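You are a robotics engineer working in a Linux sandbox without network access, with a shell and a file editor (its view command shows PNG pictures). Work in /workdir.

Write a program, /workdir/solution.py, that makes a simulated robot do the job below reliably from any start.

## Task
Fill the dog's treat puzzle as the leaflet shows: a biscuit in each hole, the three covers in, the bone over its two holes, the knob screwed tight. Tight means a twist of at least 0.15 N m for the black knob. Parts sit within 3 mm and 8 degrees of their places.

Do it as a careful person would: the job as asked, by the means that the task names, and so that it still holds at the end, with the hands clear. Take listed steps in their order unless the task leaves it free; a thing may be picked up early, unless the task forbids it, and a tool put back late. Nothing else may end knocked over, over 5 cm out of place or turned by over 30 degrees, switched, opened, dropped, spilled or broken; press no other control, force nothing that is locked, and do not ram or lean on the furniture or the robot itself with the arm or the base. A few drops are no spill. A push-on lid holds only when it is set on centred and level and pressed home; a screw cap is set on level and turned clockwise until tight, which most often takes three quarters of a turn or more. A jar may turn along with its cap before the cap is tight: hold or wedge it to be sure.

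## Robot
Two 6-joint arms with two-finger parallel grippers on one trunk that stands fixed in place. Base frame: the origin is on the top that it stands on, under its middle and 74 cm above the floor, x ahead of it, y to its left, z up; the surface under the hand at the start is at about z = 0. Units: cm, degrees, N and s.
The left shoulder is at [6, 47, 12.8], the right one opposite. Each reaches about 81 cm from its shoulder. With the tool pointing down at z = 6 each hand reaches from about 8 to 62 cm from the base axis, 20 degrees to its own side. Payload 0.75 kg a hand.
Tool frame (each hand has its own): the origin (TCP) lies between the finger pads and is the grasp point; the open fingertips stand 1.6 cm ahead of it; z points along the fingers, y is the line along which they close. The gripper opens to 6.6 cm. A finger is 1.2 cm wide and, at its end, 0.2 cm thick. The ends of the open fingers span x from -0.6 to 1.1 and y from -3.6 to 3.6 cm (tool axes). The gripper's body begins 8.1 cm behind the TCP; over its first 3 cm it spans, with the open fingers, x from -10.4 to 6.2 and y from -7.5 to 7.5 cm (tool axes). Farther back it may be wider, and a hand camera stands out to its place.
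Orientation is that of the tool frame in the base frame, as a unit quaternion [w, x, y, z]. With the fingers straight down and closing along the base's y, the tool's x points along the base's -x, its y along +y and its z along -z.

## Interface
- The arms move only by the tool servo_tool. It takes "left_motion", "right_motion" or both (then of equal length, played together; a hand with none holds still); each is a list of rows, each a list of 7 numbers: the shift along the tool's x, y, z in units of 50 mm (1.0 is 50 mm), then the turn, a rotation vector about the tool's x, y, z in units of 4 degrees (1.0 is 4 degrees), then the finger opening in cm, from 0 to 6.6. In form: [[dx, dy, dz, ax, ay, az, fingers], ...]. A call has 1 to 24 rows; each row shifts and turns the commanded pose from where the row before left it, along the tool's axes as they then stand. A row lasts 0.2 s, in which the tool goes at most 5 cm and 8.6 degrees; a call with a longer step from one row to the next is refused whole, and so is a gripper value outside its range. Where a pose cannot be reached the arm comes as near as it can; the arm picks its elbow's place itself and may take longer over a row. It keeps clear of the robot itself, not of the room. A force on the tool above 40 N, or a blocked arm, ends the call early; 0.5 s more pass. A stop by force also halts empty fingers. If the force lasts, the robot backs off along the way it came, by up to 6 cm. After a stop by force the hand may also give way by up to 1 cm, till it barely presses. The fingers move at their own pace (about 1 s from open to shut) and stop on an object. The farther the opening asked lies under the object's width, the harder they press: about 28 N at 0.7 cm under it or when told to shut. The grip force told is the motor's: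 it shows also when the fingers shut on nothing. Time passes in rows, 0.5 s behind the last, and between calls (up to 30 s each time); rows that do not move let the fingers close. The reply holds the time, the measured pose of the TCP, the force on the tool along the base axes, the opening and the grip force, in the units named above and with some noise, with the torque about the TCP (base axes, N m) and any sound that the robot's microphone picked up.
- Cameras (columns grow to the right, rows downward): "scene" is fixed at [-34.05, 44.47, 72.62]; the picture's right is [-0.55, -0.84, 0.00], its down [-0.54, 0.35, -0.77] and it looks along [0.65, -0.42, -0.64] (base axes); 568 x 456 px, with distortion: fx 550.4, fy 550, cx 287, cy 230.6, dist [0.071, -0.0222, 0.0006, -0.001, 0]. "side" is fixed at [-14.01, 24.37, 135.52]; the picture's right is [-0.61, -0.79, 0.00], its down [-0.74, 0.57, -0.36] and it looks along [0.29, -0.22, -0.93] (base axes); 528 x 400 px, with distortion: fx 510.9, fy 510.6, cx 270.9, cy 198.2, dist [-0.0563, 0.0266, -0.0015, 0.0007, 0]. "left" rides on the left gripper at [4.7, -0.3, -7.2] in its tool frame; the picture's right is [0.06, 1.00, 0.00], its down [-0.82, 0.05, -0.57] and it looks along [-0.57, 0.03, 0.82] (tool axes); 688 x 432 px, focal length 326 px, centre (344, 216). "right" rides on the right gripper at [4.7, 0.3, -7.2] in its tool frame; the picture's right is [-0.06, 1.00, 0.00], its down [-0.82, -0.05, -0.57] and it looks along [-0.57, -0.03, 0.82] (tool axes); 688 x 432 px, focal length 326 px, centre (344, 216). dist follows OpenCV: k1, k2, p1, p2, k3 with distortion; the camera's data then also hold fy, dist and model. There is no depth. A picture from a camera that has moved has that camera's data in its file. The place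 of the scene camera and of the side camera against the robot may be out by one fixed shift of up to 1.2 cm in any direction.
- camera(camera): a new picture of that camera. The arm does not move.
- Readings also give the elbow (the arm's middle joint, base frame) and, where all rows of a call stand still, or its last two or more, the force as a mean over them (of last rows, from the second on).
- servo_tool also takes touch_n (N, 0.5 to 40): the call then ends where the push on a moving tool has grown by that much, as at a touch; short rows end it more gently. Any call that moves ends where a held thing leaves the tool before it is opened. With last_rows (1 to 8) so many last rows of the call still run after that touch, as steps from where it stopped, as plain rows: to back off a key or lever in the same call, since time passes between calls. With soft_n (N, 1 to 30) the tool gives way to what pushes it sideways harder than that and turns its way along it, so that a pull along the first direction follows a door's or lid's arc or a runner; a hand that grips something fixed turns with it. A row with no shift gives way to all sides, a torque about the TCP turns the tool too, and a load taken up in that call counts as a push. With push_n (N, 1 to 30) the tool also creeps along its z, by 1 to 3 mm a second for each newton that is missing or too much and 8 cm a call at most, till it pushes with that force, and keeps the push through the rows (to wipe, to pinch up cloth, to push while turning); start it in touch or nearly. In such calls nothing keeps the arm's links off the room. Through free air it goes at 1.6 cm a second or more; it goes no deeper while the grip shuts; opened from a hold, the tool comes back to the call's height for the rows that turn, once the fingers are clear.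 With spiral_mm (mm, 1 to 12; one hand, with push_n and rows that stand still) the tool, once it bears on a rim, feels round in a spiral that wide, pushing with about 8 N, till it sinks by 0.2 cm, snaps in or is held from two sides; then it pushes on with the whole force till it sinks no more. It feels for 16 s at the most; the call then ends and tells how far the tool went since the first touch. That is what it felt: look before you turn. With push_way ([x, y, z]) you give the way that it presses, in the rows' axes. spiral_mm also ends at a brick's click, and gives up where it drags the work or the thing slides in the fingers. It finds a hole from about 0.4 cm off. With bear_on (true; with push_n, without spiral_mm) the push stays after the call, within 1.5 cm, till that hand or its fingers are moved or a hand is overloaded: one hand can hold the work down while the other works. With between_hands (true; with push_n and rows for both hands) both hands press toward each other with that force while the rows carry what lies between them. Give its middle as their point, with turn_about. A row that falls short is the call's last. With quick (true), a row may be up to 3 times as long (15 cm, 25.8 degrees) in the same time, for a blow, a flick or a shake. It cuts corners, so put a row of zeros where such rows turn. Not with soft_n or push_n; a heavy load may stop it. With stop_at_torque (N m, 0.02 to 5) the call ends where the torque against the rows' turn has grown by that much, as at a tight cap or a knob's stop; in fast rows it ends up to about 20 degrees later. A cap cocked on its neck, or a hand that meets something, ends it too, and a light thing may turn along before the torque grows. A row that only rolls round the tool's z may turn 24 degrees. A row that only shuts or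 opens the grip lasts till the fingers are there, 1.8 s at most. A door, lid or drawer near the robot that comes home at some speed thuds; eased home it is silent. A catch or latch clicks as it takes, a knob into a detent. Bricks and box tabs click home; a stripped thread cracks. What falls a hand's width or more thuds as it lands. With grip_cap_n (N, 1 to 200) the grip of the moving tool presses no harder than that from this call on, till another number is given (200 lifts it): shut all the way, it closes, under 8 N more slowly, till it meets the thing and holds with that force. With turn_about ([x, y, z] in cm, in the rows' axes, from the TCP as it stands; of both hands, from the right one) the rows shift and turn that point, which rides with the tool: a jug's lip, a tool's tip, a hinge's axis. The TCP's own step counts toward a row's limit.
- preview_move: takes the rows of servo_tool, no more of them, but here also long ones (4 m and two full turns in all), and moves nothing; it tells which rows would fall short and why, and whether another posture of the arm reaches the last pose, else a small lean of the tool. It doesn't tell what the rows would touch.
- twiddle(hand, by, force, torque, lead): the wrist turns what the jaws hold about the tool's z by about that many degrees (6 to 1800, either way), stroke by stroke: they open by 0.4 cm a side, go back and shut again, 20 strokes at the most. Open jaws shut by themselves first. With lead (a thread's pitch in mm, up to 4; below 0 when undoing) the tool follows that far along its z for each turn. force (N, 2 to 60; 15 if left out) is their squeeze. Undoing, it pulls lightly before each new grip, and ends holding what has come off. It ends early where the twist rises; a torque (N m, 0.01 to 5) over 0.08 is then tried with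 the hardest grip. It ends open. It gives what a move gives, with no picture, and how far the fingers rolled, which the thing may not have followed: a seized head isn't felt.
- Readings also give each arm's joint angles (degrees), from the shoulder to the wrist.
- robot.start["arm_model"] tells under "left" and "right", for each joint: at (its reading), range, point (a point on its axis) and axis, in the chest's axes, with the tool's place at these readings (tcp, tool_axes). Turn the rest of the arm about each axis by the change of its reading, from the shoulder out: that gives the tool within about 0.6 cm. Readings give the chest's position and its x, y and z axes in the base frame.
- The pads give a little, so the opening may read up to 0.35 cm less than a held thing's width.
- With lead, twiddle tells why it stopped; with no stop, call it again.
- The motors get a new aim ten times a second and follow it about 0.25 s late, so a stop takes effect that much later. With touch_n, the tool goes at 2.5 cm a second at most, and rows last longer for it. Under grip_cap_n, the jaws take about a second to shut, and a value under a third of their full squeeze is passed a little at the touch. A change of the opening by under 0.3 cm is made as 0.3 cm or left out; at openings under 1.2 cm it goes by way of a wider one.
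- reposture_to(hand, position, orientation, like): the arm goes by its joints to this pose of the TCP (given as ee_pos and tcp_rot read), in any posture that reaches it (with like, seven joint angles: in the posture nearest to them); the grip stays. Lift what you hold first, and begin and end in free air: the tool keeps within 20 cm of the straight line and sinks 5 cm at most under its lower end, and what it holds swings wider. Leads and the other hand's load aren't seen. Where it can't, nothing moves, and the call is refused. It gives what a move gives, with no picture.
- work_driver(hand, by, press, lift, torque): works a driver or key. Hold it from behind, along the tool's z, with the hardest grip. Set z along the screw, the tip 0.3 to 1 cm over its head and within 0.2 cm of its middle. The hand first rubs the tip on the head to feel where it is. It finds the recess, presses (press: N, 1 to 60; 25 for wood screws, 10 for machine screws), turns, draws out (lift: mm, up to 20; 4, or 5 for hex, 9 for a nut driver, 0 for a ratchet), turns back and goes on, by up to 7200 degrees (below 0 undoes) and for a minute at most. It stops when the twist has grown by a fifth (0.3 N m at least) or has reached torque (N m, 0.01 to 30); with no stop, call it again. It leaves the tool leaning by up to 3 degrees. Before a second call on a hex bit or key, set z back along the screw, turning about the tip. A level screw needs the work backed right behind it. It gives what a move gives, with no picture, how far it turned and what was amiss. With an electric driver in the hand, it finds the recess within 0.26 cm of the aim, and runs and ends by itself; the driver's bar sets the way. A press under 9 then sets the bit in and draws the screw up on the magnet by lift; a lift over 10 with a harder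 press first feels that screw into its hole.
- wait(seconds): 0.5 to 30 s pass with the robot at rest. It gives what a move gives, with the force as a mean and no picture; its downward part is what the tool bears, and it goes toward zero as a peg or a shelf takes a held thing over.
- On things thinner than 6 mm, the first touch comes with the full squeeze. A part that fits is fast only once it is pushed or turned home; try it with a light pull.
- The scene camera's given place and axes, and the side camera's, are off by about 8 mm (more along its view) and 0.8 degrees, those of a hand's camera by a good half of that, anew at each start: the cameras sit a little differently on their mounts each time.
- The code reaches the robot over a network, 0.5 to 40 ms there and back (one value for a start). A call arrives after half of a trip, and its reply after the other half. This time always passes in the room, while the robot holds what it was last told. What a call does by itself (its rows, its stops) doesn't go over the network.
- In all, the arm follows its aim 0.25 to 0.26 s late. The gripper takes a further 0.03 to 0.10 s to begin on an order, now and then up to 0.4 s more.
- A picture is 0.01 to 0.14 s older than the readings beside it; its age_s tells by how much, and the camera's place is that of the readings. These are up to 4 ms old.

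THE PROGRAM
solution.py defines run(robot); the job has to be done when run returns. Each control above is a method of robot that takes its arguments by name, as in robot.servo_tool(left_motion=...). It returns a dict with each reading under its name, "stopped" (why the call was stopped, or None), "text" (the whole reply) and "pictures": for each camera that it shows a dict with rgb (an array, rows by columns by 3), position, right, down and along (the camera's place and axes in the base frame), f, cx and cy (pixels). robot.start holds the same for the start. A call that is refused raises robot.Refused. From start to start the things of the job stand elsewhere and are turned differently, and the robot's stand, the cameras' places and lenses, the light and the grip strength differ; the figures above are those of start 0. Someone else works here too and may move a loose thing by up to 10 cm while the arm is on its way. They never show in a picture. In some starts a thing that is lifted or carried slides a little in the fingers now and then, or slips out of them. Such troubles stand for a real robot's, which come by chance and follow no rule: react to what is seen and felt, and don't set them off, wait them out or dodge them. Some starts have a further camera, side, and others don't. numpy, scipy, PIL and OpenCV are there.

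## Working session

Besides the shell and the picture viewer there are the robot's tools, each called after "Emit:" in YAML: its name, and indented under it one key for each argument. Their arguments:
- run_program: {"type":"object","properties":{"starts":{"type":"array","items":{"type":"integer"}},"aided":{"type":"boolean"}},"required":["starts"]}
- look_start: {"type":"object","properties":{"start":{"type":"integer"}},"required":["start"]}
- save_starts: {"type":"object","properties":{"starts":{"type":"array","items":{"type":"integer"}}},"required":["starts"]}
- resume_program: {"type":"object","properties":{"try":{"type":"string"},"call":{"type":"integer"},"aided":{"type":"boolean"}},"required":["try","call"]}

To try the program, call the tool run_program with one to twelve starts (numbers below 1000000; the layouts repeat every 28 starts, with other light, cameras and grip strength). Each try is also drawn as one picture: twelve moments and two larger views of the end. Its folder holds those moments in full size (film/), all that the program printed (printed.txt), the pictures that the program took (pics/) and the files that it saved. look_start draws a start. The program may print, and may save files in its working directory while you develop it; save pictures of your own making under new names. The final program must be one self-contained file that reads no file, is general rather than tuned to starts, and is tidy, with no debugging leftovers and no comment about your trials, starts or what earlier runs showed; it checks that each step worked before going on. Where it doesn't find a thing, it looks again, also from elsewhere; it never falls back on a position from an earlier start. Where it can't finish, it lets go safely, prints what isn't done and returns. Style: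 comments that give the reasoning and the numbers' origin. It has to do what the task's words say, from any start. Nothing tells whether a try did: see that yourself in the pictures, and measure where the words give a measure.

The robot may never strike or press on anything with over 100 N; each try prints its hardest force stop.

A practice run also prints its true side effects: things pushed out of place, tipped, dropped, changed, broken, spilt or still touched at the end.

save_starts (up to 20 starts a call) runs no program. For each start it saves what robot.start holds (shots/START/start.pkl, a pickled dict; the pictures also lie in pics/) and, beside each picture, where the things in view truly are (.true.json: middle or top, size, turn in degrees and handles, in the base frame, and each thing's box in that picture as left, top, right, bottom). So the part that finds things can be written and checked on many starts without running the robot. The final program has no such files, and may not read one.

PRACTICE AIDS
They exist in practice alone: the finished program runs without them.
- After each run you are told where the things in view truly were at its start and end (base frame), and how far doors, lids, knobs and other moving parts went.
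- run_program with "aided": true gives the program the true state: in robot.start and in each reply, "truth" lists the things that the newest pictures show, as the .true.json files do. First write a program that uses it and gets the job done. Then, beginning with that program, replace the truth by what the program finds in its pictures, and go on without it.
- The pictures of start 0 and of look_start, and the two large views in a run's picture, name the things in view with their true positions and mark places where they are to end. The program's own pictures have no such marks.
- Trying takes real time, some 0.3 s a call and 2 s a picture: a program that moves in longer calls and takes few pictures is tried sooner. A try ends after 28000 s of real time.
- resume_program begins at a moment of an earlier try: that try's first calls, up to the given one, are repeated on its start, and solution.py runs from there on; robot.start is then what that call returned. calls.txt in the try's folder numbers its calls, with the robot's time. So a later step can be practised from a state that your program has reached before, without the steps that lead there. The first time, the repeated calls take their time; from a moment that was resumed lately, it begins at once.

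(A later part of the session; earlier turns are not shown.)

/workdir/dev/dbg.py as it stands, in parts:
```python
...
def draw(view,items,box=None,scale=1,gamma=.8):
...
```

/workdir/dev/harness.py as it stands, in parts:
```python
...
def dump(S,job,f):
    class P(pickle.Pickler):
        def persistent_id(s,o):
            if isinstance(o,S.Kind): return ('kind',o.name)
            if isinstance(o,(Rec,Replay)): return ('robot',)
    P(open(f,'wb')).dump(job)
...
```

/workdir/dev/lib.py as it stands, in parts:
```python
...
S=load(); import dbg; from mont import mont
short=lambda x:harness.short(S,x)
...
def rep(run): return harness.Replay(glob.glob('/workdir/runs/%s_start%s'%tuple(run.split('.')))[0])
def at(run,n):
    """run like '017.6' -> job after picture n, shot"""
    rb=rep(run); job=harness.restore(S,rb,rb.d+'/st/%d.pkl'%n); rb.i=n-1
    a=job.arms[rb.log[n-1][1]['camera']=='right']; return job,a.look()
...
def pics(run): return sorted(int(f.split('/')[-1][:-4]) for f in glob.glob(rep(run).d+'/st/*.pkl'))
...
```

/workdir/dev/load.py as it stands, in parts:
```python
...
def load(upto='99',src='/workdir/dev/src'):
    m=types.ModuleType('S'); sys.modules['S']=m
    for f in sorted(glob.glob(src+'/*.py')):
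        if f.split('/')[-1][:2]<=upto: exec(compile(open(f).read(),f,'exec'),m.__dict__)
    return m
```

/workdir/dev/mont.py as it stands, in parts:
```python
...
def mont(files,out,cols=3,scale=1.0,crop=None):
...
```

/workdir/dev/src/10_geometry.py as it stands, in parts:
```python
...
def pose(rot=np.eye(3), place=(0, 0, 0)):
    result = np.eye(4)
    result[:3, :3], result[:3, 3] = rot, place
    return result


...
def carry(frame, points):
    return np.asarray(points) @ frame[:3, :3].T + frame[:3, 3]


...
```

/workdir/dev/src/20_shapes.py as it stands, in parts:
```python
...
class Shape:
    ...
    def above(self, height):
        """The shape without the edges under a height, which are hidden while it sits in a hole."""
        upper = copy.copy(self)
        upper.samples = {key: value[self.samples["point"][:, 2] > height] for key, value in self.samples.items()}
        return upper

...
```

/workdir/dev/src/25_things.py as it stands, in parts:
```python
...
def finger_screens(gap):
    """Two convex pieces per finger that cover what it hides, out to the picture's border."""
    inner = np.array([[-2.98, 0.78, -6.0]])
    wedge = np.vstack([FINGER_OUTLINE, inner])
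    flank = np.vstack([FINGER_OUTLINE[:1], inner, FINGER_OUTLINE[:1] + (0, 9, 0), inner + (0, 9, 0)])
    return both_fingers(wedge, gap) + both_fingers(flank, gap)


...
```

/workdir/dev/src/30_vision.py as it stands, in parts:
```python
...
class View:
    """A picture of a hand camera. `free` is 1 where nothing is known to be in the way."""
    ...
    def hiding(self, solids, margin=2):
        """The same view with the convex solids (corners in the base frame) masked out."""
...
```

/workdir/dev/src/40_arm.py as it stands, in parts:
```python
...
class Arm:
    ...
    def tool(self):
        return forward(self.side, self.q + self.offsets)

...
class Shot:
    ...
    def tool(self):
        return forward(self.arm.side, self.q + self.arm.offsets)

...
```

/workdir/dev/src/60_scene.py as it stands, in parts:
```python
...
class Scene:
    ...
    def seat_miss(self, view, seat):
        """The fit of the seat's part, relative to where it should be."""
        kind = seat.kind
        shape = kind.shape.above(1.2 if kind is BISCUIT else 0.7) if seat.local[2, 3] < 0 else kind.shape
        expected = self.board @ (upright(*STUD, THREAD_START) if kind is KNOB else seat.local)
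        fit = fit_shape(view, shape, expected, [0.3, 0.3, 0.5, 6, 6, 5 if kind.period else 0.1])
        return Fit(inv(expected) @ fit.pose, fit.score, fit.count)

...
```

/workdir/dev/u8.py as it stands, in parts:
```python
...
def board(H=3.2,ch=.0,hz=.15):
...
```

```bash
cd /workdir/dev/src; sed -n 1,300p 80_job.py
```

```text
# ---------------------------------------------------------------------------
# The job.
# ---------------------------------------------------------------------------

# Views of the board for calibration: distance, turn and tilt of the hand.
CALIBRATION_VIEWS = ((24, 0, 0), (22, 50, 18), (22, -50, 18), (17, -20, -12), (15, 70, 0), (13, 0, 22), (12, -65, 0))
OUTLOOKS = ((-30, 22), (-65, 5), (0, 10), (-70, 25), (-45, -10))  # yaw and tilt of the left hand

TIGHT = 0.15  # N m
ATTEMPTS = 12  # at each step, handing over and retaking included


def sits(seat, miss, least_score):
    """A cover that is caught on its rim leans by 9 degrees, or else lies 0.65 cm too high."""
    lean = 15 if seat.kind is BISCUIT else 5
    return (miss.score > least_score and norm(miss.pose[:2, 3]) < 0.5 and miss.pose[2, 3] < 0.5
            and lean_of(miss.pose) < lean and abs(yaw_of(miss.pose)) < 7)


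class Job:
    def __init__(self, robot):
        self.arms = [Arm(robot, side) for side in SHOULDER]
        self.scene = Scene(self.arms)
        self.holder = self.held = self.hold = None  # an arm, the part in its hand, and its pose in the tool frame
        self.lost = None  # a kind of part and the place at which it left the fingers
        self.calibrations = 0
        self.calibrated = self.tight = self.inspected = False

    # ----- getting about -----

    def go(self, arm, goal, rest=0):
        load = carry(self.hold, self.held.kind.shape.corners()[::3]) if arm is self.holder else None
        points = hand_points(max(arm.opening, arm.gap), load)
        legs = plan_way(arm, goal, points, self.scene.obstacles(arm, near_margin=0.8))
        for leg in legs:
            arm.follow(leg, rest if leg is legs[-1] else 0)

    def park(self, arm):
        """Out of the other arm's way, over the hand's own end of the table."""
        goal = hand_pose(SHOULDER[arm.side] * (1, 0.94, 0) + (32, 0, 18), 0)
        if apart(arm.tool, goal) > 4:
            self.go(arm, goal)

    def travel(self, arm, goal, rest=1):
        for other in self.arms:
            if other is not arm:
                self.park(other)
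        self.go(arm, goal, rest)

    def look_from(self, arm, tool):
        """A picture from a pose, or None if the arm does not get there."""
        if arm is not self.holder:
            arm.opening = OPEN
        try:
            self.travel(arm, tool, rest=2)
        except Setback:
            if self.holder is not None:
                raise
            return None
        return arm.look()

    def look_at(self, target, distance, turn=0.0, tilt=0.0, arm=None):
        arm = arm or next(arm for arm in self.arms if arm.side == nearest_side(target))
        tool = viewpoint(arm, target, distance, self.scene.obstacles(arm, with_other_arm=False), turn, tilt)
        return None if tool is None else self.look_from(arm, tool)

    # ----- getting to know the arms and the table -----

    def calibrate(self):
        scene, calibration, shots = self.scene, Calibration(self.arms), []
        self.calibrations += 1

        def use(shot):
            if shot is None:
                return
            shots.append(shot)
            calibration.add_fingers(shot)
            view = shot.view()
            if scene.leaflet is None:
                scene.find_leaflet([view])
            fit = find_board(view, [3, 3, 2, 5, 5, 5])
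            if fit is not None:
                calibration.add_board(shot, view, fit)
                scene.board = calibration.solve()

        for arm in self.arms:
            self.park(arm)
        for arm in self.arms[::1 if self.calibrations % 2 else -1]:
            # First a look across the table from well back, for the leaflet and the board.
            sign = np.sign(SHOULDER[arm.side][1])
            for yaw, tilt in OUTLOOKS:
                use(self.look_from(arm, hand_pose((26, 20 * sign, 26), yaw * sign, tilt)))
                if calibration.boards and scene.leaflet is not None:
                    break
            if not calibration.boards:
                raise Setback("the board is not to be seen")
            for distance, turn, tilt in CALIBRATION_VIEWS:
                use(self.look_at(scene.board[:3, 3], distance, turn, tilt, arm))
            arm.fingers(2.5)
            calibration.add_fingers(arm.look())
        scene.board = calibration.solve()
        if not calibration.is_sound() and self.calibrations < 3:
            raise Setback("the pictures of the board do not agree")
        self.calibrated, scene.doubt = True, 0.0
        views = [shot.view() for shot in shots]
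        scene.find_leaflet(views)
        for shot, view in zip(shots, views):
            scene.survey(view, shot.arm)

    def see_board(self, arm):
        """Finds the board again after it was not where it was expected."""
        for distance, turn in ((22, 0), (30, 45), (30, -45)):
            shot = self.look_at(self.scene.board[:3, 3], distance, turn, arm=arm)
            if shot is not None and self.scene.track_board(self.without_load(shot)):
                return
        raise Setback("the board is not to be seen")

    def search(self, kind, near, rounds=3):
        """Looks over the table, from near outwards, until one more part of the kind shows.
        The first round looks for parts that stand as they should, unless one is known to have fallen."""
        scene = self.scene
        known = scene.count(kind)
        for number, turn in enumerate((0, 60, -60)[:rounds]):
            if number:
                scene.unseen[:] = True
            examined = []
            while scene.unseen.any():
                spots = scene.spots[scene.unseen]
                first = spots[np.argmin(norm(spots[:, :2] - near[:2], axis=1))]
                scene.unseen &= norm(scene.spots - first, axis=1) > 5
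                shot = self.look_at(spots[norm(spots - first, axis=1) < 16].mean(0), 26, turn)
                if shot is None:
                    continue
                view = shot.view()
                scene.track_board(view)
                scene.survey(view, shot.arm)
                for place in scene.suspects(view, shot.arm, kind) if number or kind in scene.fallen else ():
                    if scene.count(kind) == known and all(norm(place - old) > 2 for old in examined):
                        examined.append(place)
                        self.examine(kind, place, turn)
                if scene.count(kind) > known:
                    return True
        return False

    def examine(self, kind, place, turn):
        """A close look at what may be a fallen part, which may even have fallen into a seat."""
        scene, shot = self.scene, self.look_at(place, 12, turn)
        if shot is None:
            return
        view = shot.view()
        scene.track_board(view)
        for seat in scene.seats:
            near = norm((scene.board @ seat.local)[:2, 3] - place[:2]) < 3
            if seat.kind is kind and near and not seat.filled and sits(seat, scene.seat_miss(view, seat), 0.6):
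                seat.filled = True
                scene.fallen.discard(kind)
                return
        for patch in scene.suspects(view, shot.arm, kind):
            found = locate_fallen(view, kind, patch) if norm((patch - place)[:2]) < 2 + kind.radius else None
            if found is not None:
                scene.enter(kind, found)
                scene.fallen.discard(kind)
                return

    def lose(self, kind, place):
        self.lost = kind, place
        self.scene.fallen.add(kind)

    # ----- taking a part -----

    def sight(self, arm, thing, radius):
        """Measures a part's place afresh. Raises a setback if it has gone or been moved."""
        scene, view = self.scene, arm.look().view()
        found = locate(view, thing.kind, thing.pose, radius, any_yaw=radius > 1)
        if found is None:
            scene.loose.remove(thing)
            scene.distrust(thing.pose[:3, 3], 16)
            if lean_of(thing.pose) > 1 or scene.on_board(thing.pose[:3, 3]):
                self.lose(thing.kind, thing.pose[:3, 3])
        if found is None or radius > 1:
            scene.survey(view, arm)
        if found is None:
            raise Setback(f"the {thing.kind.name} is not where it was")
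        scene.enter(thing.kind, found)

    def take(self, arm, thing, grip):
        kind, scene = thing.kind, self.scene
        arm.opening = OPEN
        self.travel(arm, hover(arm, thing.pose @ grip, CARRY_HEIGHT + 1 - kind.tips, along_fingers=True))
        self.sight(arm, thing, 2.0)
        opening = kind.width + 2 * SIDE_ROOM
        if strain(arm, thing.pose @ grip, 1.5, hand_points(opening), scene.obstacles(arm, but=thing), 0) == np.inf:
            raise Setback(f"there is no room to grip the {kind.name} this way")
        arm.opening = opening
        above = carry(thing.pose, kind.shape.corners())[:, 2].max() - carry(thing.pose @ grip, PAD)[2]
        arm.straight(hover(arm, thing.pose @ grip, above + 1.9, along_fingers=True), rest=1)
        self.sight(arm, thing, 0.8)
        pads = carry(thing.pose @ grip, PAD)
        arm.settle(pads + 0.5 * UP, 0.15, 0.3, PAD, tries=2)
        if not arm.settle(pads, 0.08, 0.1, PAD) and norm(pads - carry(arm.tool, PAD)) > 0.25:
            raise Setback(f"the fingers did not get round the {kind.name}")
        arm.fingers(0, kind.squeeze)
        self.holder, self.held, self.hold = arm, thing, inv(arm.tool) @ thing.pose
        scene.loose.remove(thing)
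        self.check_grip()
        arm.shift_to(arm.tool[:3, 3] + 1.2 * UP)
        arm.straight(hover(arm, arm.tool, max(CARRY_HEIGHT - 0.7 - kind.lowest(thing.pose), 3)))
        self.check_grip()

    def gripping(self):
        """The pads give by up to 0.35 cm."""
        return -0.55 < self.holder.gap - self.held.kind.width < 0.25

    def check_grip(self):
        if not self.gripping():
            raise Setback(f"the {self.held.kind.name} is not in the fingers")

    # ----- setting it down -----

    def without_load(self, shot):
        view = shot.view()
        return view if self.held is None else view.hiding(self.held.kind.shape.corners_at(shot.tool() @ self.hold), 6)

    def measure_hold(self, shot):
        """Finds how the part now sits in the fingers. It may slide and pivot between the pads,
        but they keep its axis in the plane midway between them."""
        kind, tool, view = self.held.kind, shot.tool(), shot.view()
        gripped = carry(self.hold, (kind.tips + 0.4) * UP)
        square = rot_from_vector(np.degrees(np.cross(self.hold[:3, 2], self.hold[:3, 2] * (1, 0, 1))))
        hold = moved(pivoted(self.hold, square, gripped), (0, -gripped[1], 0))
        spread = [0.5, 0.04, 0.5, 0.7, 6, 6 if kind in RECESSES and kind.period else 1.5]

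        def fit_from(start):
            return fit_shape(view, kind.shape, start, spread, axes=tool[:3, :3])

        best = fit_from(tool @ hold)
        if best.score < 0.7:
            poses = [tool @ moved(pivoted(hold, rot_y(angle), gripped), (0, 0, out))
                     for angle in range(-60, 61, 12) for out in (0, 0.5)]
            starts = []
            for start in match_poses(view, kind.shape, poses, 1.2)[:8]:
                aside = carry(inv(tool) @ start, (kind.tips + 0.4) * UP)[1]
                starts.append(moved(start, -aside * tool[:3, 1]))
            best = max([best, *map(fit_from, starts)], key=lambda fit: fit.count * fit.score)
        if best.score < 0.5:
            return False
        self.hold = inv(tool) @ best.pose
        return True

    def look_with_load(self, arm):
        """Measures the held part and the board in one picture. False if the board was not found."""
        shot = arm.look()
        self.check_grip()
        if not self.measure_hold(shot):
            raise Setback(f"the {self.held.kind.name} cannot be made out in the fingers")
        return self.scene.track_board(self.without_load(shot))

    def over_seat(self, seat, turn, height):
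        return self.scene.board @ upright(*seat.local[:2, 3], height, turn)

    def line_up(self, arm, seat, turn):
        """Brings the part to just over its seat, level and turned to fit."""
        wanted = functools.partial(self.over_seat, seat, turn)
        for _ in range(4):
            goal = wanted(0)
            self.travel(arm, hover(arm, goal @ inv(self.hold), CARRY_HEIGHT + 0.5 - BOARD_TOP), rest=2)
            if not self.look_with_load(arm):
                self.see_board(arm)
            elif apart(goal, wanted(0)) < 1.0:
                break
        else:
            raise Setback("the board keeps moving")
        height = max(seat.rim, 0) + 0.7
        arm.straight(wanted(height + 0.6) @ inv(self.hold))
        for _ in range(5):
            arm.settle(wanted(height)[:3, 3], 0.1, 0.2, self.hold[:3, 3], tries=3)
            self.look_with_load(arm)
            miss = step_between(wanted(height), arm.tool @ self.hold)
            if norm(miss[3:5]) > 1.5 or (abs(miss[5]) > 1.0 and seat.kind.period):
                arm.straight(wanted(height + 0.4) @ inv(self.hold))
            elif norm(miss[:2]) < 0.25:
                return
        raise Setback(f"the {seat.kind.name} could not be lined up")

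    def lower(self, arm, place, circles=()):
        """Takes the part straight down to a place. False if it stays caught on something.

        Friction in the joints reads as up to 5 N on the way down, and the arm gives 1.4 N for
        each mm, so short steps keep a touch under the 8 N at which a cover pivots in the fingers.
        A part that is caught is led round circles, and slides in when it is pushed the right way.
        """
        point, circles, limit = self.hold[:3, 3], list(circles), max(6.5, arm.force[2] + 2.5)
        for _ in range(30):
            short, caught = place - carry(arm.tool, point), arm.force[2] > limit
            if short[2] > (-0.3 if caught else -0.15):
                return True
            if caught and not circles:
                break
            goal = arm.tool[:3, 3] + (*short[:2], -0.05 if caught else max(short[2], -0.35))
            arm.shift_to(*(goal + at_height(circle(circles.pop(0), count=8), 0) if caught else ()), goal)
```

```bash
cd /workdir/dev/src; sed -n 301,600p 80_job.py
```

```text
        return False

    def way_in(self, seat):
        """Pairs of heights: the part is centred exactly at the first and then lowered to the second."""
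        if seat.kind is BISCUIT:  # as deep as the fingertips can follow; it drops the last centimetre
            tips = carry(inv(self.hold), np.vstack(both_fingers(FINGER_HULL, BISCUIT.width)))[:, 2].min()
            return [(seat.rim + 0.2, seat.rim - tips + 0.05)]
        if seat.kind is BONE:  # the stud widens into a sleeve 1.5 cm over the board
            return [(seat.rim + 0.2, seat.rim - 0.6), (1.7, -0.05)]
        return [(seat.rim + 0.2, (THREAD_START if seat.kind is KNOB else seat.local[2, 3]) - 0.05)]

    def insert(self, arm, seat, turn):
        wanted = functools.partial(self.over_seat, seat, turn)
        for over, down in self.way_in(seat):
            arm.settle(wanted(over)[:3, 3], 0.1 if seat.kind is BISCUIT else 0.06, 0.12, self.hold[:3, 3], tries=8)
            if not self.lower(arm, wanted(down)[:3, 3], circles=(0.2, 0.3, 0.45)):
                return False
        return True

    def release(self):
        self.holder = self.held = self.hold = None

    def withdraw(self, arm):
        """Up off a part, and on to where it shows above the open fingers."""
        place = way_out(arm, 2.5)
        if place is not None:
            arm.shift_to(place)
        arm.opening = OPEN
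        arm.straight(hover(arm, arm.tool, 5 if place is None else 2.5, along_fingers=True), rest=2)

    def put_in(self, arm, seat, turn):
        kind, scene = seat.kind, self.scene
        for _ in range(3):
            self.line_up(arm, seat, turn)
            if self.insert(arm, seat, turn):
                break
            arm.settle(self.over_seat(seat, turn, max(seat.rim, 0) + 1.0)[:3, 3], 0.5, 0.4, self.hold[:3, 3], tries=3)
        else:
            raise Setback(f"the {seat.name} does not go in")
        self.check_grip()
        placed = arm.tool @ self.hold
        self.release()
        self.lose(kind, placed[:3, 3])  # until it has been seen to sit
        if kind is KNOB:  # a quarter turn starts the thread
            self.stroke(arm, placed, 100, stop_at_torque=TIGHT)
        arm.fingers(kind.width + (0.5 if kind is BISCUIT else 1.0))
        self.withdraw(arm)
        if not self.check_seat(arm.look().view(), seat):
            raise Setback(f"the {seat.name} does not sit right")
        self.lost = None
        scene.fallen.discard(kind)

    def check_seat(self, view, seat):
        seat.filled = True  # the board is looked for with the part on it
        self.scene.track_board(view)
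        seat.filled = sits(seat, self.scene.seat_miss(view, seat), 0.35)
        return seat.filled

    def put_down(self, arm, goal):
        scene, kind = self.scene, self.held.kind
        self.travel(arm, hover(arm, goal @ inv(self.hold), CARRY_HEIGHT + 0.5), rest=2)
        shot = arm.look()
        self.check_grip()
        known = self.measure_hold(shot)
        view = self.without_load(shot)
        scene.track_board(view)
        scene.survey(view, arm)
        if scene.obstacles(arm, near_margin=0.3).room(carry(goal, kind.shape.corners())) < 0:
            raise Setback(f"the place for the {kind.name} is not free")
        arm.straight(moved(goal, (1.2 if known else 2.5) * UP) @ inv(self.hold))
        self.lower(arm, goal[:3, 3] - 0.05 * UP)
        placed = arm.tool @ self.hold
        self.release()
        self.lose(kind, placed[:3, 3])  # until it has been seen to stand
        arm.fingers(kind.width + 1.0)
        self.withdraw(arm)
        found = locate(arm.look().view(), kind, levelled(goal), 1.0) if known and lean_of(goal) < 20 else None
        if found is not None:
            scene.enter(kind, found)
            self.lost = None
            scene.fallen.discard(kind)

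    def set_aside(self, arm):
        """Puts the held part on the table, to take it afresh."""
        scene, thing = self.scene, self.held
        thing.pose = arm.tool @ self.hold
        seat = next(seat for seat in scene.seats if seat.kind is thing.kind and not seat.filled)
        obstacles = scene.obstacles(arm, with_other_arm=False)
        move = plan_stopover(scene, thing, seat, lambda spot: plan_release(arm, thing.kind, self.hold, spot, obstacles), 20)
        if move.cost == np.inf:
            raise Setback(f"there is no place to put the {thing.kind.name} down")
        self.put_down(arm, move.goal)

    def fill(self, seat):
        """One move of a part towards the seat."""
        scene, kind = self.scene, seat.kind
        if not any(thing.kind is kind for thing in scene.loose):
            if not self.search(kind, scene.board[:3, 3]):
                raise Stuck(f"no {kind.name} is to be seen")
            return
        thing, move, direct = plan_fetch(scene, seat)
        if move.cost == np.inf:  # what is known may be out of date
            scene.loose.remove(thing)
            self.lose(kind, thing.pose[:3, 3])
            raise Setback(f"no arm can bring the {kind.name} to its place")
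        self.take(move.arm, thing, move.grip)
        if direct:
            self.put_in(move.arm, seat, move.turn)
        elif move.goal is None:
            self.set_aside(move.arm)
        else:
            self.put_down(move.arm, move.goal @ upright(0, 0, 0, move.turn))

    # ----- the knob -----

    def stroke(self, arm, knob, angle, step=7.5, **options):
        """Turns the hand clockwise about the knob's axis, following the thread. False at a torque stop."""
        about = upright(*knob[:3, 3])
        hand = inv(about) @ arm.tool
        turns = np.linspace(0, angle, int(np.ceil(angle / step)) + 1)[1:]
        tools = [about @ upright(0, 0, -PITCH * turn / 360, -turn) @ hand for turn in turns]
        tools = list(itertools.takewhile(lambda tool: arm.joints_for(moved(tool, 0.5 * UP)) is not None, tools))
        return not tools or arm.follow(tools, learn=False, **options)

    def sight_knob(self, arm, knob, radius):
        view = arm.look().view()
        found = locate(view, KNOB, knob, radius)
        if found is None:
            self.scene.seats[-1].filled = False
            self.lose(KNOB, knob[:3, 3])
            raise Setback("the knob is not where it was")
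        return upright(*found[:3, 3])

    def wind_back(self, arm, knob):
        """Takes the open hand to the start of a stroke. Returns the knob as seen, and the stroke's length."""
        length, yaw, tilt = plan_stroke(arm, knob, self.scene.obstacles(arm))
        if length < 30:
            raise Setback("there is no room to turn the knob")
        now = polar(arm.side, arm.tool)[3] + heading(arm.side, knob[:3, 3])
        arm.shift_to(arm.tool[:3, 3] + 0.3 * UP)
        arm.follow([moved(knob_grip(turned, tilt), knob[:3, 3] + 0.4 * UP)
                    for turned in np.linspace(now, yaw, int(abs(yaw - now) / 7.5) + 2)], rest=1)
        knob = self.sight_knob(arm, knob, 0.4)
        arm.settle(carry(knob @ knob_grip(yaw, tilt), PAD), 0.1, 0.15, PAD, tries=6)
        return knob, length

    def twist(self, arm, knob, steps, enough=np.inf):
        """Turns on in short steps until the wrist reads enough; returns the mean of the last readings."""
        torques = []
        while len(torques) < steps and (len(torques) < 3 or np.mean(torques[-3:]) < enough):
            self.stroke(arm, knob, 5, step=2.5)
            torques.append(arm.torque[2])
        return np.mean(torques[-3:])

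    def tighten(self):
        """Screws the knob down stroke by stroke, and then twists it until the wrist shows it to be tight."""
        scene, opening = self.scene, KNOB.width + 2 * SIDE_ROOM
        knob = scene.board @ upright(*STUD, (THREAD_START + BONE.height) / 2)
        strokes = {arm: plan_stroke(arm, knob, scene.obstacles(arm, with_other_arm=False)) for arm in self.arms}
        arm = max(self.arms, key=lambda arm: strokes[arm][0] - 4 * strokes[arm][2] - apart(arm.tool, knob))
        _, yaw, tilt = strokes[arm]
        arm.opening = opening
        self.travel(arm, hover(arm, moved(knob_grip(yaw, tilt), knob[:3, 3]), 4, along_fingers=True), rest=2)
        knob = self.sight_knob(arm, knob, 1.0)
        arm.straight(moved(knob_grip(yaw, tilt), knob[:3, 3] + 0.5 * UP), length=1.0)
        is_down = False
        for _ in range(60):  # it takes 6 turns, and a stroke is 40 to 320 degrees
            knob, length = self.wind_back(arm, knob)
            idle = self.twist(arm, knob, 3) if is_down else 0.0  # the wrist's own friction, about 0.1 N m
            arm.fingers(0, KNOB.squeeze)
            if arm.gap < KNOB.width - 0.55:
                raise Setback("the knob is not in the fingers")
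            if is_down:
                # A stop by torque lets the hand spring back, so the last twist is made without one.
                # Twice the twist that is asked for covers the readings' scatter; the pads slip at about 0.4 N m.
                self.tight = self.twist(arm, knob, 10, idle + 2 * TIGHT) > idle + 1.4 * TIGHT
                is_down = False
            elif self.stroke(arm, knob, length, stop_at_torque=TIGHT):
                knob = moved(knob, -PITCH * length / 360 * UP)
            else:
                is_down = True
            arm.fingers(opening)
            if self.tight:
                break
        self.withdraw(arm)
        if not self.tight or knob[2, 3] > scene.board[2, 3] + BONE.height + 0.3:
            self.tight = False
            raise Setback("the knob does not come down tight on the bone")

    # ----- the steps -----

    def inspect(self):
        """A last look at the covers and the bone, from a second side where one seems amiss."""
        scene = self.scene
        doubtful = [seat for seat in scene.seats if seat.kind not in (BISCUIT, KNOB)]
        for turn in (0, 50, -50):
            shot = self.look_at(scene.board[:3, 3], 18, turn) if doubtful else None
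            if shot is not None and scene.track_board(view := shot.view()):
                doubtful = [seat for seat in doubtful if not sits(seat, scene.seat_miss(view, seat), 0.35)]
        for seat in doubtful:
            seat.filled = False
            if seat.kind is BONE:
                raise Stuck("the bone has turned under the knob")
            self.lose(seat.kind, (scene.board @ seat.local)[:3, 3])
        self.inspected = not doubtful

    def free_hands(self):
        """Sets a held part down, or notes where it was lost, and takes low hands up."""
        if self.holder is not None:
            arm, kind = self.holder, self.held.kind
            arm.play([], 6, learn=False)  # empty fingers need a second to shut
            if self.gripping():
                if kind.lowest(arm.tool @ self.hold) < CARRY_HEIGHT - 1.5 and (place := way_out(arm, 3)) is not None:
                    arm.shift_to(place)
                self.set_aside(arm)
            else:
                self.lose(kind, arm.tool[:3, 3])
                self.release()
        for arm in self.arms:
            if arm.opening == 0:
                arm.fingers(min(arm.gap + 1.0, OPEN))
            if arm.opening < OPEN and arm.tool[2, 3] < CARRY_HEIGHT + 3:
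                self.withdraw(arm)

    def find_lost(self):
        """A fallen part is looked for at once, as it may lie in the way."""
        kind, place = self.lost
        self.scene.distrust(place, 25)
        self.search(kind, place, rounds=1)
        self.lost = None

    def steps_left(self):
        """What is still to do, as (name, action), in order."""
        steps = [] if self.calibrated else [("finding the board", self.calibrate)]
        steps += [(seat.name, functools.partial(self.fill, seat)) for seat in self.scene.seats if not seat.filled]
        steps += [] if self.tight else [("screwing the knob tight", self.tighten)]
        return steps + ([] if self.inspected else [("the last check", self.inspect)])

    def work(self):
        attempts = collections.Counter()
        while steps := self.steps_left():
            name, action = steps[0]
            attempts[name] += 1
            if attempts[name] > ATTEMPTS:
                raise Stuck(f"{ATTEMPTS} attempts did not do it")
            try:
                self.free_hands()
                if self.lost is not None:
                    self.find_lost()
                else:
                    action()
            except Setback as setback:
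                print(f"{name}: {setback}")

    def finish(self):
        for action in [self.free_hands] * 3 + [functools.partial(self.park, arm) for arm in self.arms]:
            try:
                action()
            except Setback as setback:
                print(f"clearing the hands: {setback}")


def run(robot):
    job = Job(robot)
    try:
        job.work()
        print("Done: all parts sit in their places and the knob is tight.")
    except Stuck as reason:
        print(f"Giving up, as {reason}. Not done: {', '.join(name for name, _ in job.steps_left())}.")
    finally:
        job.finish()
```

```bash
cd /workdir/dev; cat y1.py; cat harness.py; cat loader.py; cat lib.py; cat summ.py; cat ed.py; cat load.py
```

```text
# seat checks on recorded pictures: positives and negatives
from lib import *
import re,collections
R=collections.defaultdict(list)
for s in (0,2,3,4,5,6,8,9):
    run='018.%d'%s; L=open(rep(run).d+'/out.txt').read().split('\n'); P=set(pics(run))
    for l in L:
        m=re.match(r'#(\d+) +check_seat _ ([a-z ]+) ->',l)
        if not m or int(m[1]) not in P: continue
        job,sh=at(run,int(m[1])); v=sh.view(); sc=job.scene
        st=[x for x in sc.seats if x.name==m[2] and x.filled]
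        if not st: print('unfilled',run,l[:120]); continue
        f=sc.seat_miss(v,st[-1]); R[st[-1].kind.name].append([f.score,np.linalg.norm(f.pose[:2,3]),f.pose[2,3],S.lean_of(f.pose),abs(S.yaw_of(f.pose)),S.sits(st[-1],f,.35)])
        for x in sc.seats:
            if not x.filled:
                f=sc.seat_miss(v,x)
                if f.count: R['empty '+x.kind.name].append([f.score,np.linalg.norm(f.pose[:2,3]),f.pose[2,3],S.lean_of(f.pose),f.count,S.sits(x,f,.35)])
for k,v in sorted(R.items()): v=np.array(v,float); print('%-22s'%k,len(v),'min',v.min(0),'med',np.median(v,0),'max',v.max(0),v[:,5].sum())
"""dev only: logs all replies, traces the job's steps, replays offline"""
import sys,pickle,time,traceback,functools,copy,os,json
import numpy as np,cv2
np.set_printoptions(precision=2,suppress=True,linewidth=250)
STD=('time_s','left_','right_','chest','taken','left joints allow','right joints allow','stops so far')
class Rec:
    def __init__(s,robot): s._r=robot; s.start=robot.start; s.Refused=robot.Refused; s.log=[]; s.n=0; s.t=0; s.truth=robot.start.get('truth'); s.npic=0
    def __getattr__(s,name):
        def call(**kw):
            o=getattr(s._r,name)(**kw); s.n+=1; s.t=o.get('time_s',s.t); s.truth=o.get('truth',s.truth); r=dict(o)
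            if o.get('pictures'):
                s.npic+=1; r['pictures']={k:{**v,'rgb':cv2.imencode('.png',v['rgb'],[cv2.IMWRITE_PNG_COMPRESSION,1])[1]} for k,v in o['pictures'].items()}
            s.log.append((name,kw,r)); ex=[l for l in o['text'].split('\n') if l and not l.startswith(STD)]
            if ex or o.get('stopped'): print('   ! call',s.n,name,o.get('stopped'),ex)
            return o
        return call
    def save(s): pickle.dump((s.start,[None]*(s.n-len(s.log))+s.log),open('rec.pkl','wb'))
class Replay:
    class Refused(Exception): pass
    def __init__(s,d): s.start,s.log=pickle.load(open(d+'/rec.pkl','rb')); s.i=sum(x is None for x in s.log); s.d=d
    def __getattr__(s,name):
        def call(**kw):
            if s.i>=len(s.log): raise SystemExit('end of log')
            n,k,o=s.log[s.i]; s.i+=1
            if n!=name: raise SystemExit('diverged at %d'%s.i)
            o=dict(o)
            if o.get('pictures'): o['pictures']={k:{**v,'rgb':cv2.imdecode(v['rgb'],1)} for k,v in o['pictures'].items()}
            return o
        return call
def short(S,x):
    if isinstance(x,np.ndarray): return '[%.2f %.2f %.2f|%.1f %.1f]'%(*x[:3,3],S.yaw_of(x),S.lean_of(x)) if x.shape==(4,4) else str(x) if x.size<7 else 'arr'
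    if isinstance(x,(float,np.floating)): return '%.2f'%x
    if isinstance(x,S.Arm): return x.side[0].upper()
    if isinstance(x,S.Thing): return x.kind.name+short(S,x.pose)
    if isinstance(x,(S.Kind,S.Seat)): return x.name
    if isinstance(x,S.Fit): return 'fit%s s%.2f n%d'%(short(S,x.pose),x.score,x.count)
    if isinstance(x,S.Move): return 'move(%.1f %s tilt %.0f turn %d)'%(x.cost,x.arm and x.arm.side,np.degrees(np.arcsin(x.grip[2,0]))*-1 if x.grip is not None else 0,x.turn)+short(S,x.goal)
    if isinstance(x,(tuple,list)): return '('+' '.join(short(S,a) for a in x[:6])+')'
    if isinstance(x,(bool,np.bool_,int,str,type(None))): return str(x)
    return '_'
def trace(S,rec,extra={}):
    depth=[0]
    def wrap(cls,name,pre=True,post=None):
        f=getattr(cls,name,None)
        if f is None: return
        @functools.wraps(f)
        def g(*a,**k):
            head=' '*depth[0]+name+' '+' '.join(short(S,x) for x in a[1:])
            if pre: print('#%d t%.0f %s'%(rec.n,rec.t,head))
            depth[0]+=1; n0=rec.n; t0=time.process_time()
            try: r=f(*a,**k)
            except S.Setback as e:
                if not getattr(e,'told',0): e.told=1; print('#%d SETBACK in %s: %s'%(rec.n,name,e))
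                raise
            finally: depth[0]-=1
            if post or not pre: print('#%d   %s -> %s %s'%(rec.n,head if not pre else ' '*depth[0]+name,short(S,r),post(a,r,rec.n-n0,time.process_time()-t0) if post else ''))
            return r
        setattr(cls,name,g)
    def hold(a,r,n,t):
        j=a[0]; P=a[1].tool()@j.hold; tr=[x for x in (rec.truth or []) if j.held.kind.name.split()[0] in x['name'].replace('round dog','') and np.linalg.norm(np.array(x['centre'][:2])-P[:2,3])<3]
        return 'hold %s axis %s at %s %s'%(j.hold[:3,3],j.hold[:3,2]*57.3,short(S,P),[(x['centre'],x['yaw'],x['tilt']) for x in tr] or '')
    J=S.Job
    for n in 'calibrate search see_board take line_up put_in put_down set_aside tighten examine inspect find_lost'.split(): wrap(J,n)
    wrap(S,'plan_fetch',False,lambda a,r,n,t:'cpu %.1f'%t); wrap(S,'locate_fallen',False,lambda a,r,n,t:'cpu %.1f'%t); wrap(J,'twist',False); wrap(J,'sight',False); wrap(J,'measure_hold',False,hold); wrap(J,'lower',False,lambda a,r,n,t:'%d calls miss %s F %s'%(n,a[2]-S.carry(a[1].tool,a[0].hold[:3,3]),a[1].force))
    wrap(S.Arm,'settle',False,lambda a,r,n,t:'%d calls miss %s'%(n,a[1]-S.carry(a[0].tool,a[4] if len(a)>4 else np.zeros(3)))); wrap(S.Arm,'fingers',False,lambda a,r,n,t:'gap %.2f'%a[0].gap)
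    wrap(S.Scene,'track_board',False,lambda a,r,n,t:short(S,a[0].board)); wrap(S.Scene,'find_leaflet',False,lambda a,r,n,t:short(S,a[0].leaflet))
    wrap(S.Calibration,'solve',False,lambda a,r,n,t:'n %d cost %.1f'%(len(a[0].boards),a[0].cost)); wrap(J,'insert',False)
    wrap(J,'check_seat',False); wrap(S.Scene,'seat_miss',False); wrap(J,'wind_back',False)
    f=S.Scene.enter
    def enter(s,kind,placed,*a,**k):
        n=len(s.loose); r=f(s,kind,placed,*a,**k)
        if len(s.loose)>n: print('#%d    new %s %s'%(rec.n,kind.name,short(S,placed)))
        return r
    S.Scene.enter=enter
def dump(S,job,f):
    class P(pickle.Pickler):
        def persistent_id(s,o):
            if isinstance(o,S.Kind): return ('kind',o.name)
            if isinstance(o,(Rec,Replay)): return ('robot',)
    P(open(f,'wb')).dump(job)
def restore(S,rec,f):
    class U(pickle.Unpickler):
        def persistent_load(s,p): return rec if p[0]=='robot' else next(k for k in S.KINDS if k.name==p[1])
    return U(open(f,'rb')).load()
def checkpoints(S,rec,d):
    os.makedirs(d,exist_ok=True)
    for n in ('fill','put_in','tighten','free_hands'):
        def mk(f):
            def g(job,*a,**k):
                if not os.path.exists(f'{d}/{rec.n}.pkl') or isinstance(rec._r,Replay): dump(S,job,f'{d}/{rec.n}.pkl')
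                return f(job,*a,**k)
            return g
        setattr(S.Job,n,mk(getattr(S.Job,n)))
def looks(S,rec,job):
    """job state as it was when the picture of call n had been used"""
    os.makedirs('st',exist_ok=True); f=S.Arm.play; g=S.Arm.look; done=[None]
    def flush():
        if done[0]: dump(S,job,'st/%d.pkl'%done[0]); done[0]=None
    def play(*a,**k): flush(); return f(*a,**k)
    def look(*a,**k): flush(); r=g(*a,**k); done[0]=rec.n; return r
    S.Arm.play=play; S.Arm.look=look; rec.flush=flush
def resume(robot,run,n,fn,out='out.txt'):
    if out: sys.stdout=open(out,'w',buffering=1)
    from load import load
    S=load(); rec=Rec(robot); rec.n=n; trace(S,rec); job=restore(S,rec,f'/workdir/runs/{run}/ck/{n}.pkl'); t=time.time()
    if not isinstance(robot,Replay): checkpoints(S,rec,'ck'); looks(S,rec,job)
    try: fn(S,rec,job)
    except SystemExit as e: print('exit',e)
    except Exception: traceback.print_exc(file=sys.stdout)
    print('calls',rec.n,'pics',rec.npic,'wall %.0f cpu %.0f'%(time.time()-t,time.process_time()))
    if not isinstance(robot,Replay): rec.flush(); rec.save()
    return S,rec,job
def main(robot,after=None,out='out.txt',new=False):
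    if out: sys.stdout=open(out,'w',buffering=1)
    from load import load
    if not isinstance(robot,Replay): os.system('cp -r /workdir/dev/src .')
    S=load(src=robot.d+'/src') if isinstance(robot,Replay) and not new else load(); rec=Rec(robot); trace(S,rec); t=time.time(); job=S.Job(rec)
    if not isinstance(robot,Replay): checkpoints(S,rec,'ck'); looks(S,rec,job)
    if after: after(S,rec,job)
    S.Job.__new__=lambda c,*a:job if a else object.__new__(c); S.Job.__init__=lambda s,r:None
    try: S.run(rec)
    except SystemExit as e: print('exit',e)
    except Exception: traceback.print_exc(file=sys.stdout)
    print('calls',rec.n,'pics',rec.npic,'wall %.0f cpu %.0f'%(time.time()-t,time.process_time()))
    if not isinstance(robot,Replay): rec.flush(); rec.save()
    return S,rec,job
import sys
sys.path.insert(0,'/workdir/dev')
import harness
def run(robot): harness.main(robot)
import harness,sys,glob,numpy as np,cv2,functools
from load import load
S=load(); import dbg; from mont import mont
short=lambda x:harness.short(S,x)
@functools.lru_cache(1)
def rep(run): return harness.Replay(glob.glob('/workdir/runs/%s_start%s'%tuple(run.split('.')))[0])
def at(run,n):
    """run like '017.6' -> job after picture n, shot"""
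    rb=rep(run); job=harness.restore(S,rb,rb.d+'/st/%d.pkl'%n); rb.i=n-1
    a=job.arms[rb.log[n-1][1]['camera']=='right']; return job,a.look()
def truth(run,n,name): return [(t['centre'],t['yaw'],t['tilt']) for t in rep(run).log[n-1][2].get('truth',[]) if name in t['name']]
def pics(run): return sorted(int(f.split('/')[-1][:-4]) for f in glob.glob(rep(run).d+'/st/*.pkl'))
def over(run,n,plain=False):
    job,sh=at(run,n); v=sh.view(); sc=job.scene; items=[]
    if sc.board is not None and not plain:
        items=[(S.BOARD,sc.board)]+[(t.kind.shape,t.pose) for t in sc.loose+sc.seated()]
        if job.held is not None: items.append((job.held.kind.shape,sh.tool()@job.hold))
    v.free[:]=1
    return dbg.draw(v,items),'%s #%d'%(run,n)
if __name__=='__main__':
    ims=[over(a.split(':')[0],int(n)) for a in sys.argv[1:] for n in a.split(':')[1].split(',')]
    mont(ims,'/workdir/view/m1.png',2,1 if len(ims)<5 else .85)
import sys,glob,re
for d in sorted(glob.glob('/workdir/runs/%s_start*'%sys.argv[1]),key=lambda d:int(d.split('start')[1])):
    print('==',d.split('/')[-1])
    L=open(d+'/out.txt').read().split('\n')
    for i,l in enumerate(L):
        if re.search(r'SETBACK|^   ! |Error|^exit|^calls|^twist|^idle|^Not|^Done|lower.*False|check_seat.*False|set_aside|put_down|right_up|see_board',l) and 'torque grew' not in l: print(re.sub(r' +',' ',l.split(" ['")[0])[:170])
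def sub(f,a,b):
    f='/workdir/dev/src/'+[x for x in __import__('os').listdir('/workdir/dev/src') if x.startswith(str(f))][0]
    s=open(f).read(); assert s.count(a)==1,(f,a,s.count(a)); open(f,'w').write(s.replace(a,b))
import glob,sys,types
def load(upto='99',src='/workdir/dev/src'):
    m=types.ModuleType('S'); sys.modules['S']=m
    for f in sorted(glob.glob(src+'/*.py')):
        if f.split('/')[-1][:2]<=upto: exec(compile(open(f).read(),f,'exec'),m.__dict__)
    return m
```

```bash
cd /workdir/dev; cat dbg.py mont.py; cat > y2.py <<'E'
# collect seat-check views
from lib import *
import re,pickle
out=[]
for s in (0,2,3,4,5,6,8,9):
    run='018.%d'%s; L=open(rep(run).d+'/out.txt').read().split('\n'); P=set(pics(run))
    for l in L:
        m=re.match(r'#(\d+) +check_seat _ ([a-z ]+) ->',l)
        if not m or int(m[1]) not in P: continue
        n=int(m[1]); job,sh=at(run,n); sc=job.scene
        st=[i for i,x in enumerate(sc.seats) if x.name==m[2] and x.filled]
        if not st: continue
        out.append(dict(run=run,n=n,seat=st[-1],filled=[x.filled for x in sc.seats],board=sc.board,picture=sh.picture,tool=sh.tool(),mount=sh.arm.mount,balance=sh.arm.balance,gap=sh.gap,truth=rep(run).log[n-1][2].get('truth')))
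pickle.dump(out,open('seat018.pkl','wb')); print(len(out))
E
OMP_NUM_THREADS=1 python y2.py
cat > y3.py <<'E'
from lib import *
import pickle
D=pickle.load(open('/workdir/dev/seat018.pkl','rb'))
def view(o):
    v=S.View(o['picture'],o['tool']@o['mount'],o['balance'])
    return v.hiding([S.carry(o['tool'],sc) for sc in S.finger_screens(o['gap'])],margin=3)
def scene(o):
    sc=S.Scene([]); sc.board=o['board']
    for x,f in zip(sc.seats,o['filled']): x.filled=f
    return sc
if __name__=='__main__':
  ims=[]
  for o in D:
    sc=scene(o); seat=sc.seats[o['seat']]
    if seat.kind not in S.RECESSES: continue
    v=view(o); f=sc.seat_miss(v,seat)
    tr=[(t['centre'][2],t['tilt']) for t in o['truth'] if seat.name.split()[0] in t['name'].replace('round dog','')]
    print(o['run'],o['n'],seat.name,short(f),'bz %.2f'%sc.board[2,3],tr)
    if f.pose[2,3]>.5:
        P=sc.board@seat.local@f.pose; im=dbg.draw(v,[(seat.kind.shape,P)]); ims.append((im,o['run']))
  mont(ims,'/workdir/view/m1.png',2,1)
E
OMP_NUM_THREADS=1 python y3.py
```

```text
import numpy as np,cv2,sys
S=sys.modules['S']
np.set_printoptions(precision=2,suppress=True,linewidth=220)
def img(view,gamma=.8): return (255*np.clip((view.shade**2-2)/255,0,1)**gamma)[...,::-1].astype(np.uint8).copy()
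def draw(view,items,box=None,scale=1,gamma=.8):
    im=img(view,gamma); im[(view.free<.5)&(np.indices(im.shape[:2]).sum(0)%8==0)]=(90,60,60); o=np.zeros(2)
    if box:
        c=np.round(view.project(S.carry(items[0][1],items[0][0].corners().mean(0)))); c=np.clip(c,box,np.array(im.shape[1::-1])-box).astype(int); o=c-box; im=im[o[1]:o[1]+2*box,o[0]:o[0]+2*box]
    im=cv2.resize(im,None,fx=scale,fy=scale,interpolation=cv2.INTER_CUBIC)
    for sh,T in items:
        e=S.find_edges(view,sh,T,2)
        if e is None: continue
        r=((e['found']-e['pixel'])*e['normal']).sum(1)
        for p,h,x in zip(e['pixel'],e['hit'],r): cv2.circle(im,tuple(int(a) for a in np.round(((p-o+.5)*scale-.5)*8)),7,(255,255,0) if h and abs(x)<1.2 else (255,0,255),-1,cv2.LINE_AA,3)
    return im
import sys, cv2, numpy as np, os
def mont(files,out,cols=3,scale=1.0,crop=None):
    ims=[]
    for f in files:
        im=cv2.imread(f) if isinstance(f,str) else f[0]
        lab=os.path.basename(f) if isinstance(f,str) else f[1]
        if crop: im=im[crop[1]:crop[3],crop[0]:crop[2]]
        if scale!=1: im=cv2.resize(im,None,fx=scale,fy=scale,interpolation=cv2.INTER_CUBIC if scale>1 else cv2.INTER_AREA)
        im=im.copy(); cv2.putText(im,lab,(4,im.shape[0]-6),0,0.5,(0,255,255),1); ims.append(im)
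    H=max(i.shape[0] for i in ims); W=max(i.shape[1] for i in ims)
    rows=(len(ims)+cols-1)//cols; M=np.zeros((rows*H,cols*W,3),np.uint8)
    for k,im in enumerate(ims): M[k//cols*H:k//cols*H+im.shape[0],k%cols*W:k%cols*W+im.shape[1]]=im
    cv2.imwrite(out,M)
if __name__=='__main__':
    import argparse
    a=argparse.ArgumentParser(); a.add_argument('f',nargs='+'); a.add_argument('-o',default='/workdir/view/m.png'); a.add_argument('-c',type=int,default=3); a.add_argument('-s',type=float,default=1); a.add_argument('-k',type=int,nargs=4)
    a=a.parse_args(); mont(a.f,a.o,a.c,a.s,a.k)
67
018.0 219 round cover fit[-0.04 0.01 0.17|0.0 1.4] s0.83 n93 bz 3.53 [(4.4, 0)]
018.0 242 square cover fit[0.02 0.06 0.43|-0.6 2.1] s0.87 n97 bz 3.51 [(4.4, 0)]
018.0 297 triangle cover fit[0.04 -0.04 0.51|0.2 1.3] s0.76 n85 bz 3.47 [(4.4, 0)]
018.2 195 round cover fit[0.09 0.07 0.33|-0.0 1.9] s0.81 n91 bz 3.48 [(4.4, 0)]
018.2 221 square cover fit[0.16 0.03 0.37|-0.1 1.2] s0.90 n101 bz 3.48 [(4.4, 0)]
018.2 245 triangle cover fit[0.17 0.01 0.31|-0.3 1.5] s0.86 n95 bz 3.51 [(4.4, 0)]
018.3 237 round cover fit[0.01 0.08 0.18|-0.0 1.5] s0.84 n94 bz 3.49 [(4.4, 0)]
018.3 269 square cover fit[0.13 -0.02 0.39|-1.3 1.3] s0.79 n89 bz 3.50 [(4.4, 0)]
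018.3 292 triangle cover fit[0.14 -0.00 0.29|-0.9 1.6] s0.89 n98 bz 3.53 [(4.4, 0)]
018.4 208 round cover fit[0.08 -0.13 0.29|-0.0 1.2] s0.74 n82 bz 3.38 [(4.4, 0)]
018.4 231 square cover fit[-0.22 -0.04 0.65|-0.3 1.2] s0.74 n83 bz 3.47 [(4.4, 0)]
018.4 260 triangle cover fit[-0.08 -0.17 0.76|0.3 0.7] s0.71 n79 bz 3.56 [(4.4, 0)]
018.6 227 round cover fit[-0.00 0.02 0.04|-0.0 0.6] s0.93 n97 bz 3.52 [(4.4, 0)]
018.6 251 square cover fit[0.08 -0.07 0.41|-0.0 1.2] s0.94 n90 bz 3.51 [(4.4, 0)]
018.6 344 triangle cover fit[-0.03 0.06 0.29|-0.0 1.6] s0.87 n97 bz 3.49 [(4.4, 0)]
018.8 228 round cover fit[0.12 0.09 0.27|0.0 1.7] s0.84 n94 bz 3.49 [(4.4, 0)]
018.8 316 square cover fit[-0.01 0.04 0.35|0.2 2.2] s0.84 n94 bz 3.52 [(4.4, 0)]
018.8 341 triangle cover fit[0.16 -0.09 0.24|-0.8 1.3] s0.77 n85 bz 3.49 [(4.4, 0)]
018.9 264 round cover fit[-0.00 -0.08 0.13|-0.0 2.2] s0.76 n78 bz 3.56 [(4.4, 0)]
018.9 334 square cover fit[0.03 -0.04 0.10|-0.1 0.3] s0.94 n105 bz 3.55 [(4.4, 0)]
018.9 361 triangle cover fit[0.04 -0.14 0.38|0.0 1.9] s0.84 n92 bz 3.55 [(4.4, 0)]
```

```bash
cd /workdir/dev; cat > y4.py <<'E'
from y3 import *
ims=[]
for o in D:
    if (o['run'],o['n']) not in (('018.4',231),('018.4',260),('018.0',297),('018.3',269)): continue
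    sc=scene(o); seat=sc.seats[o['seat']]; v=view(o); f=sc.seat_miss(v,seat); P=sc.board@seat.local
    for T in (P,P@f.pose): ims.append((dbg.draw(v,[(seat.kind.shape.above(.7),T)],box=100,scale=2.2),o['run']))
mont(ims,'/workdir/view/m1.png',4,1)
E
OMP_NUM_THREADS=1 python y4.py
```

```text
(no output)
```

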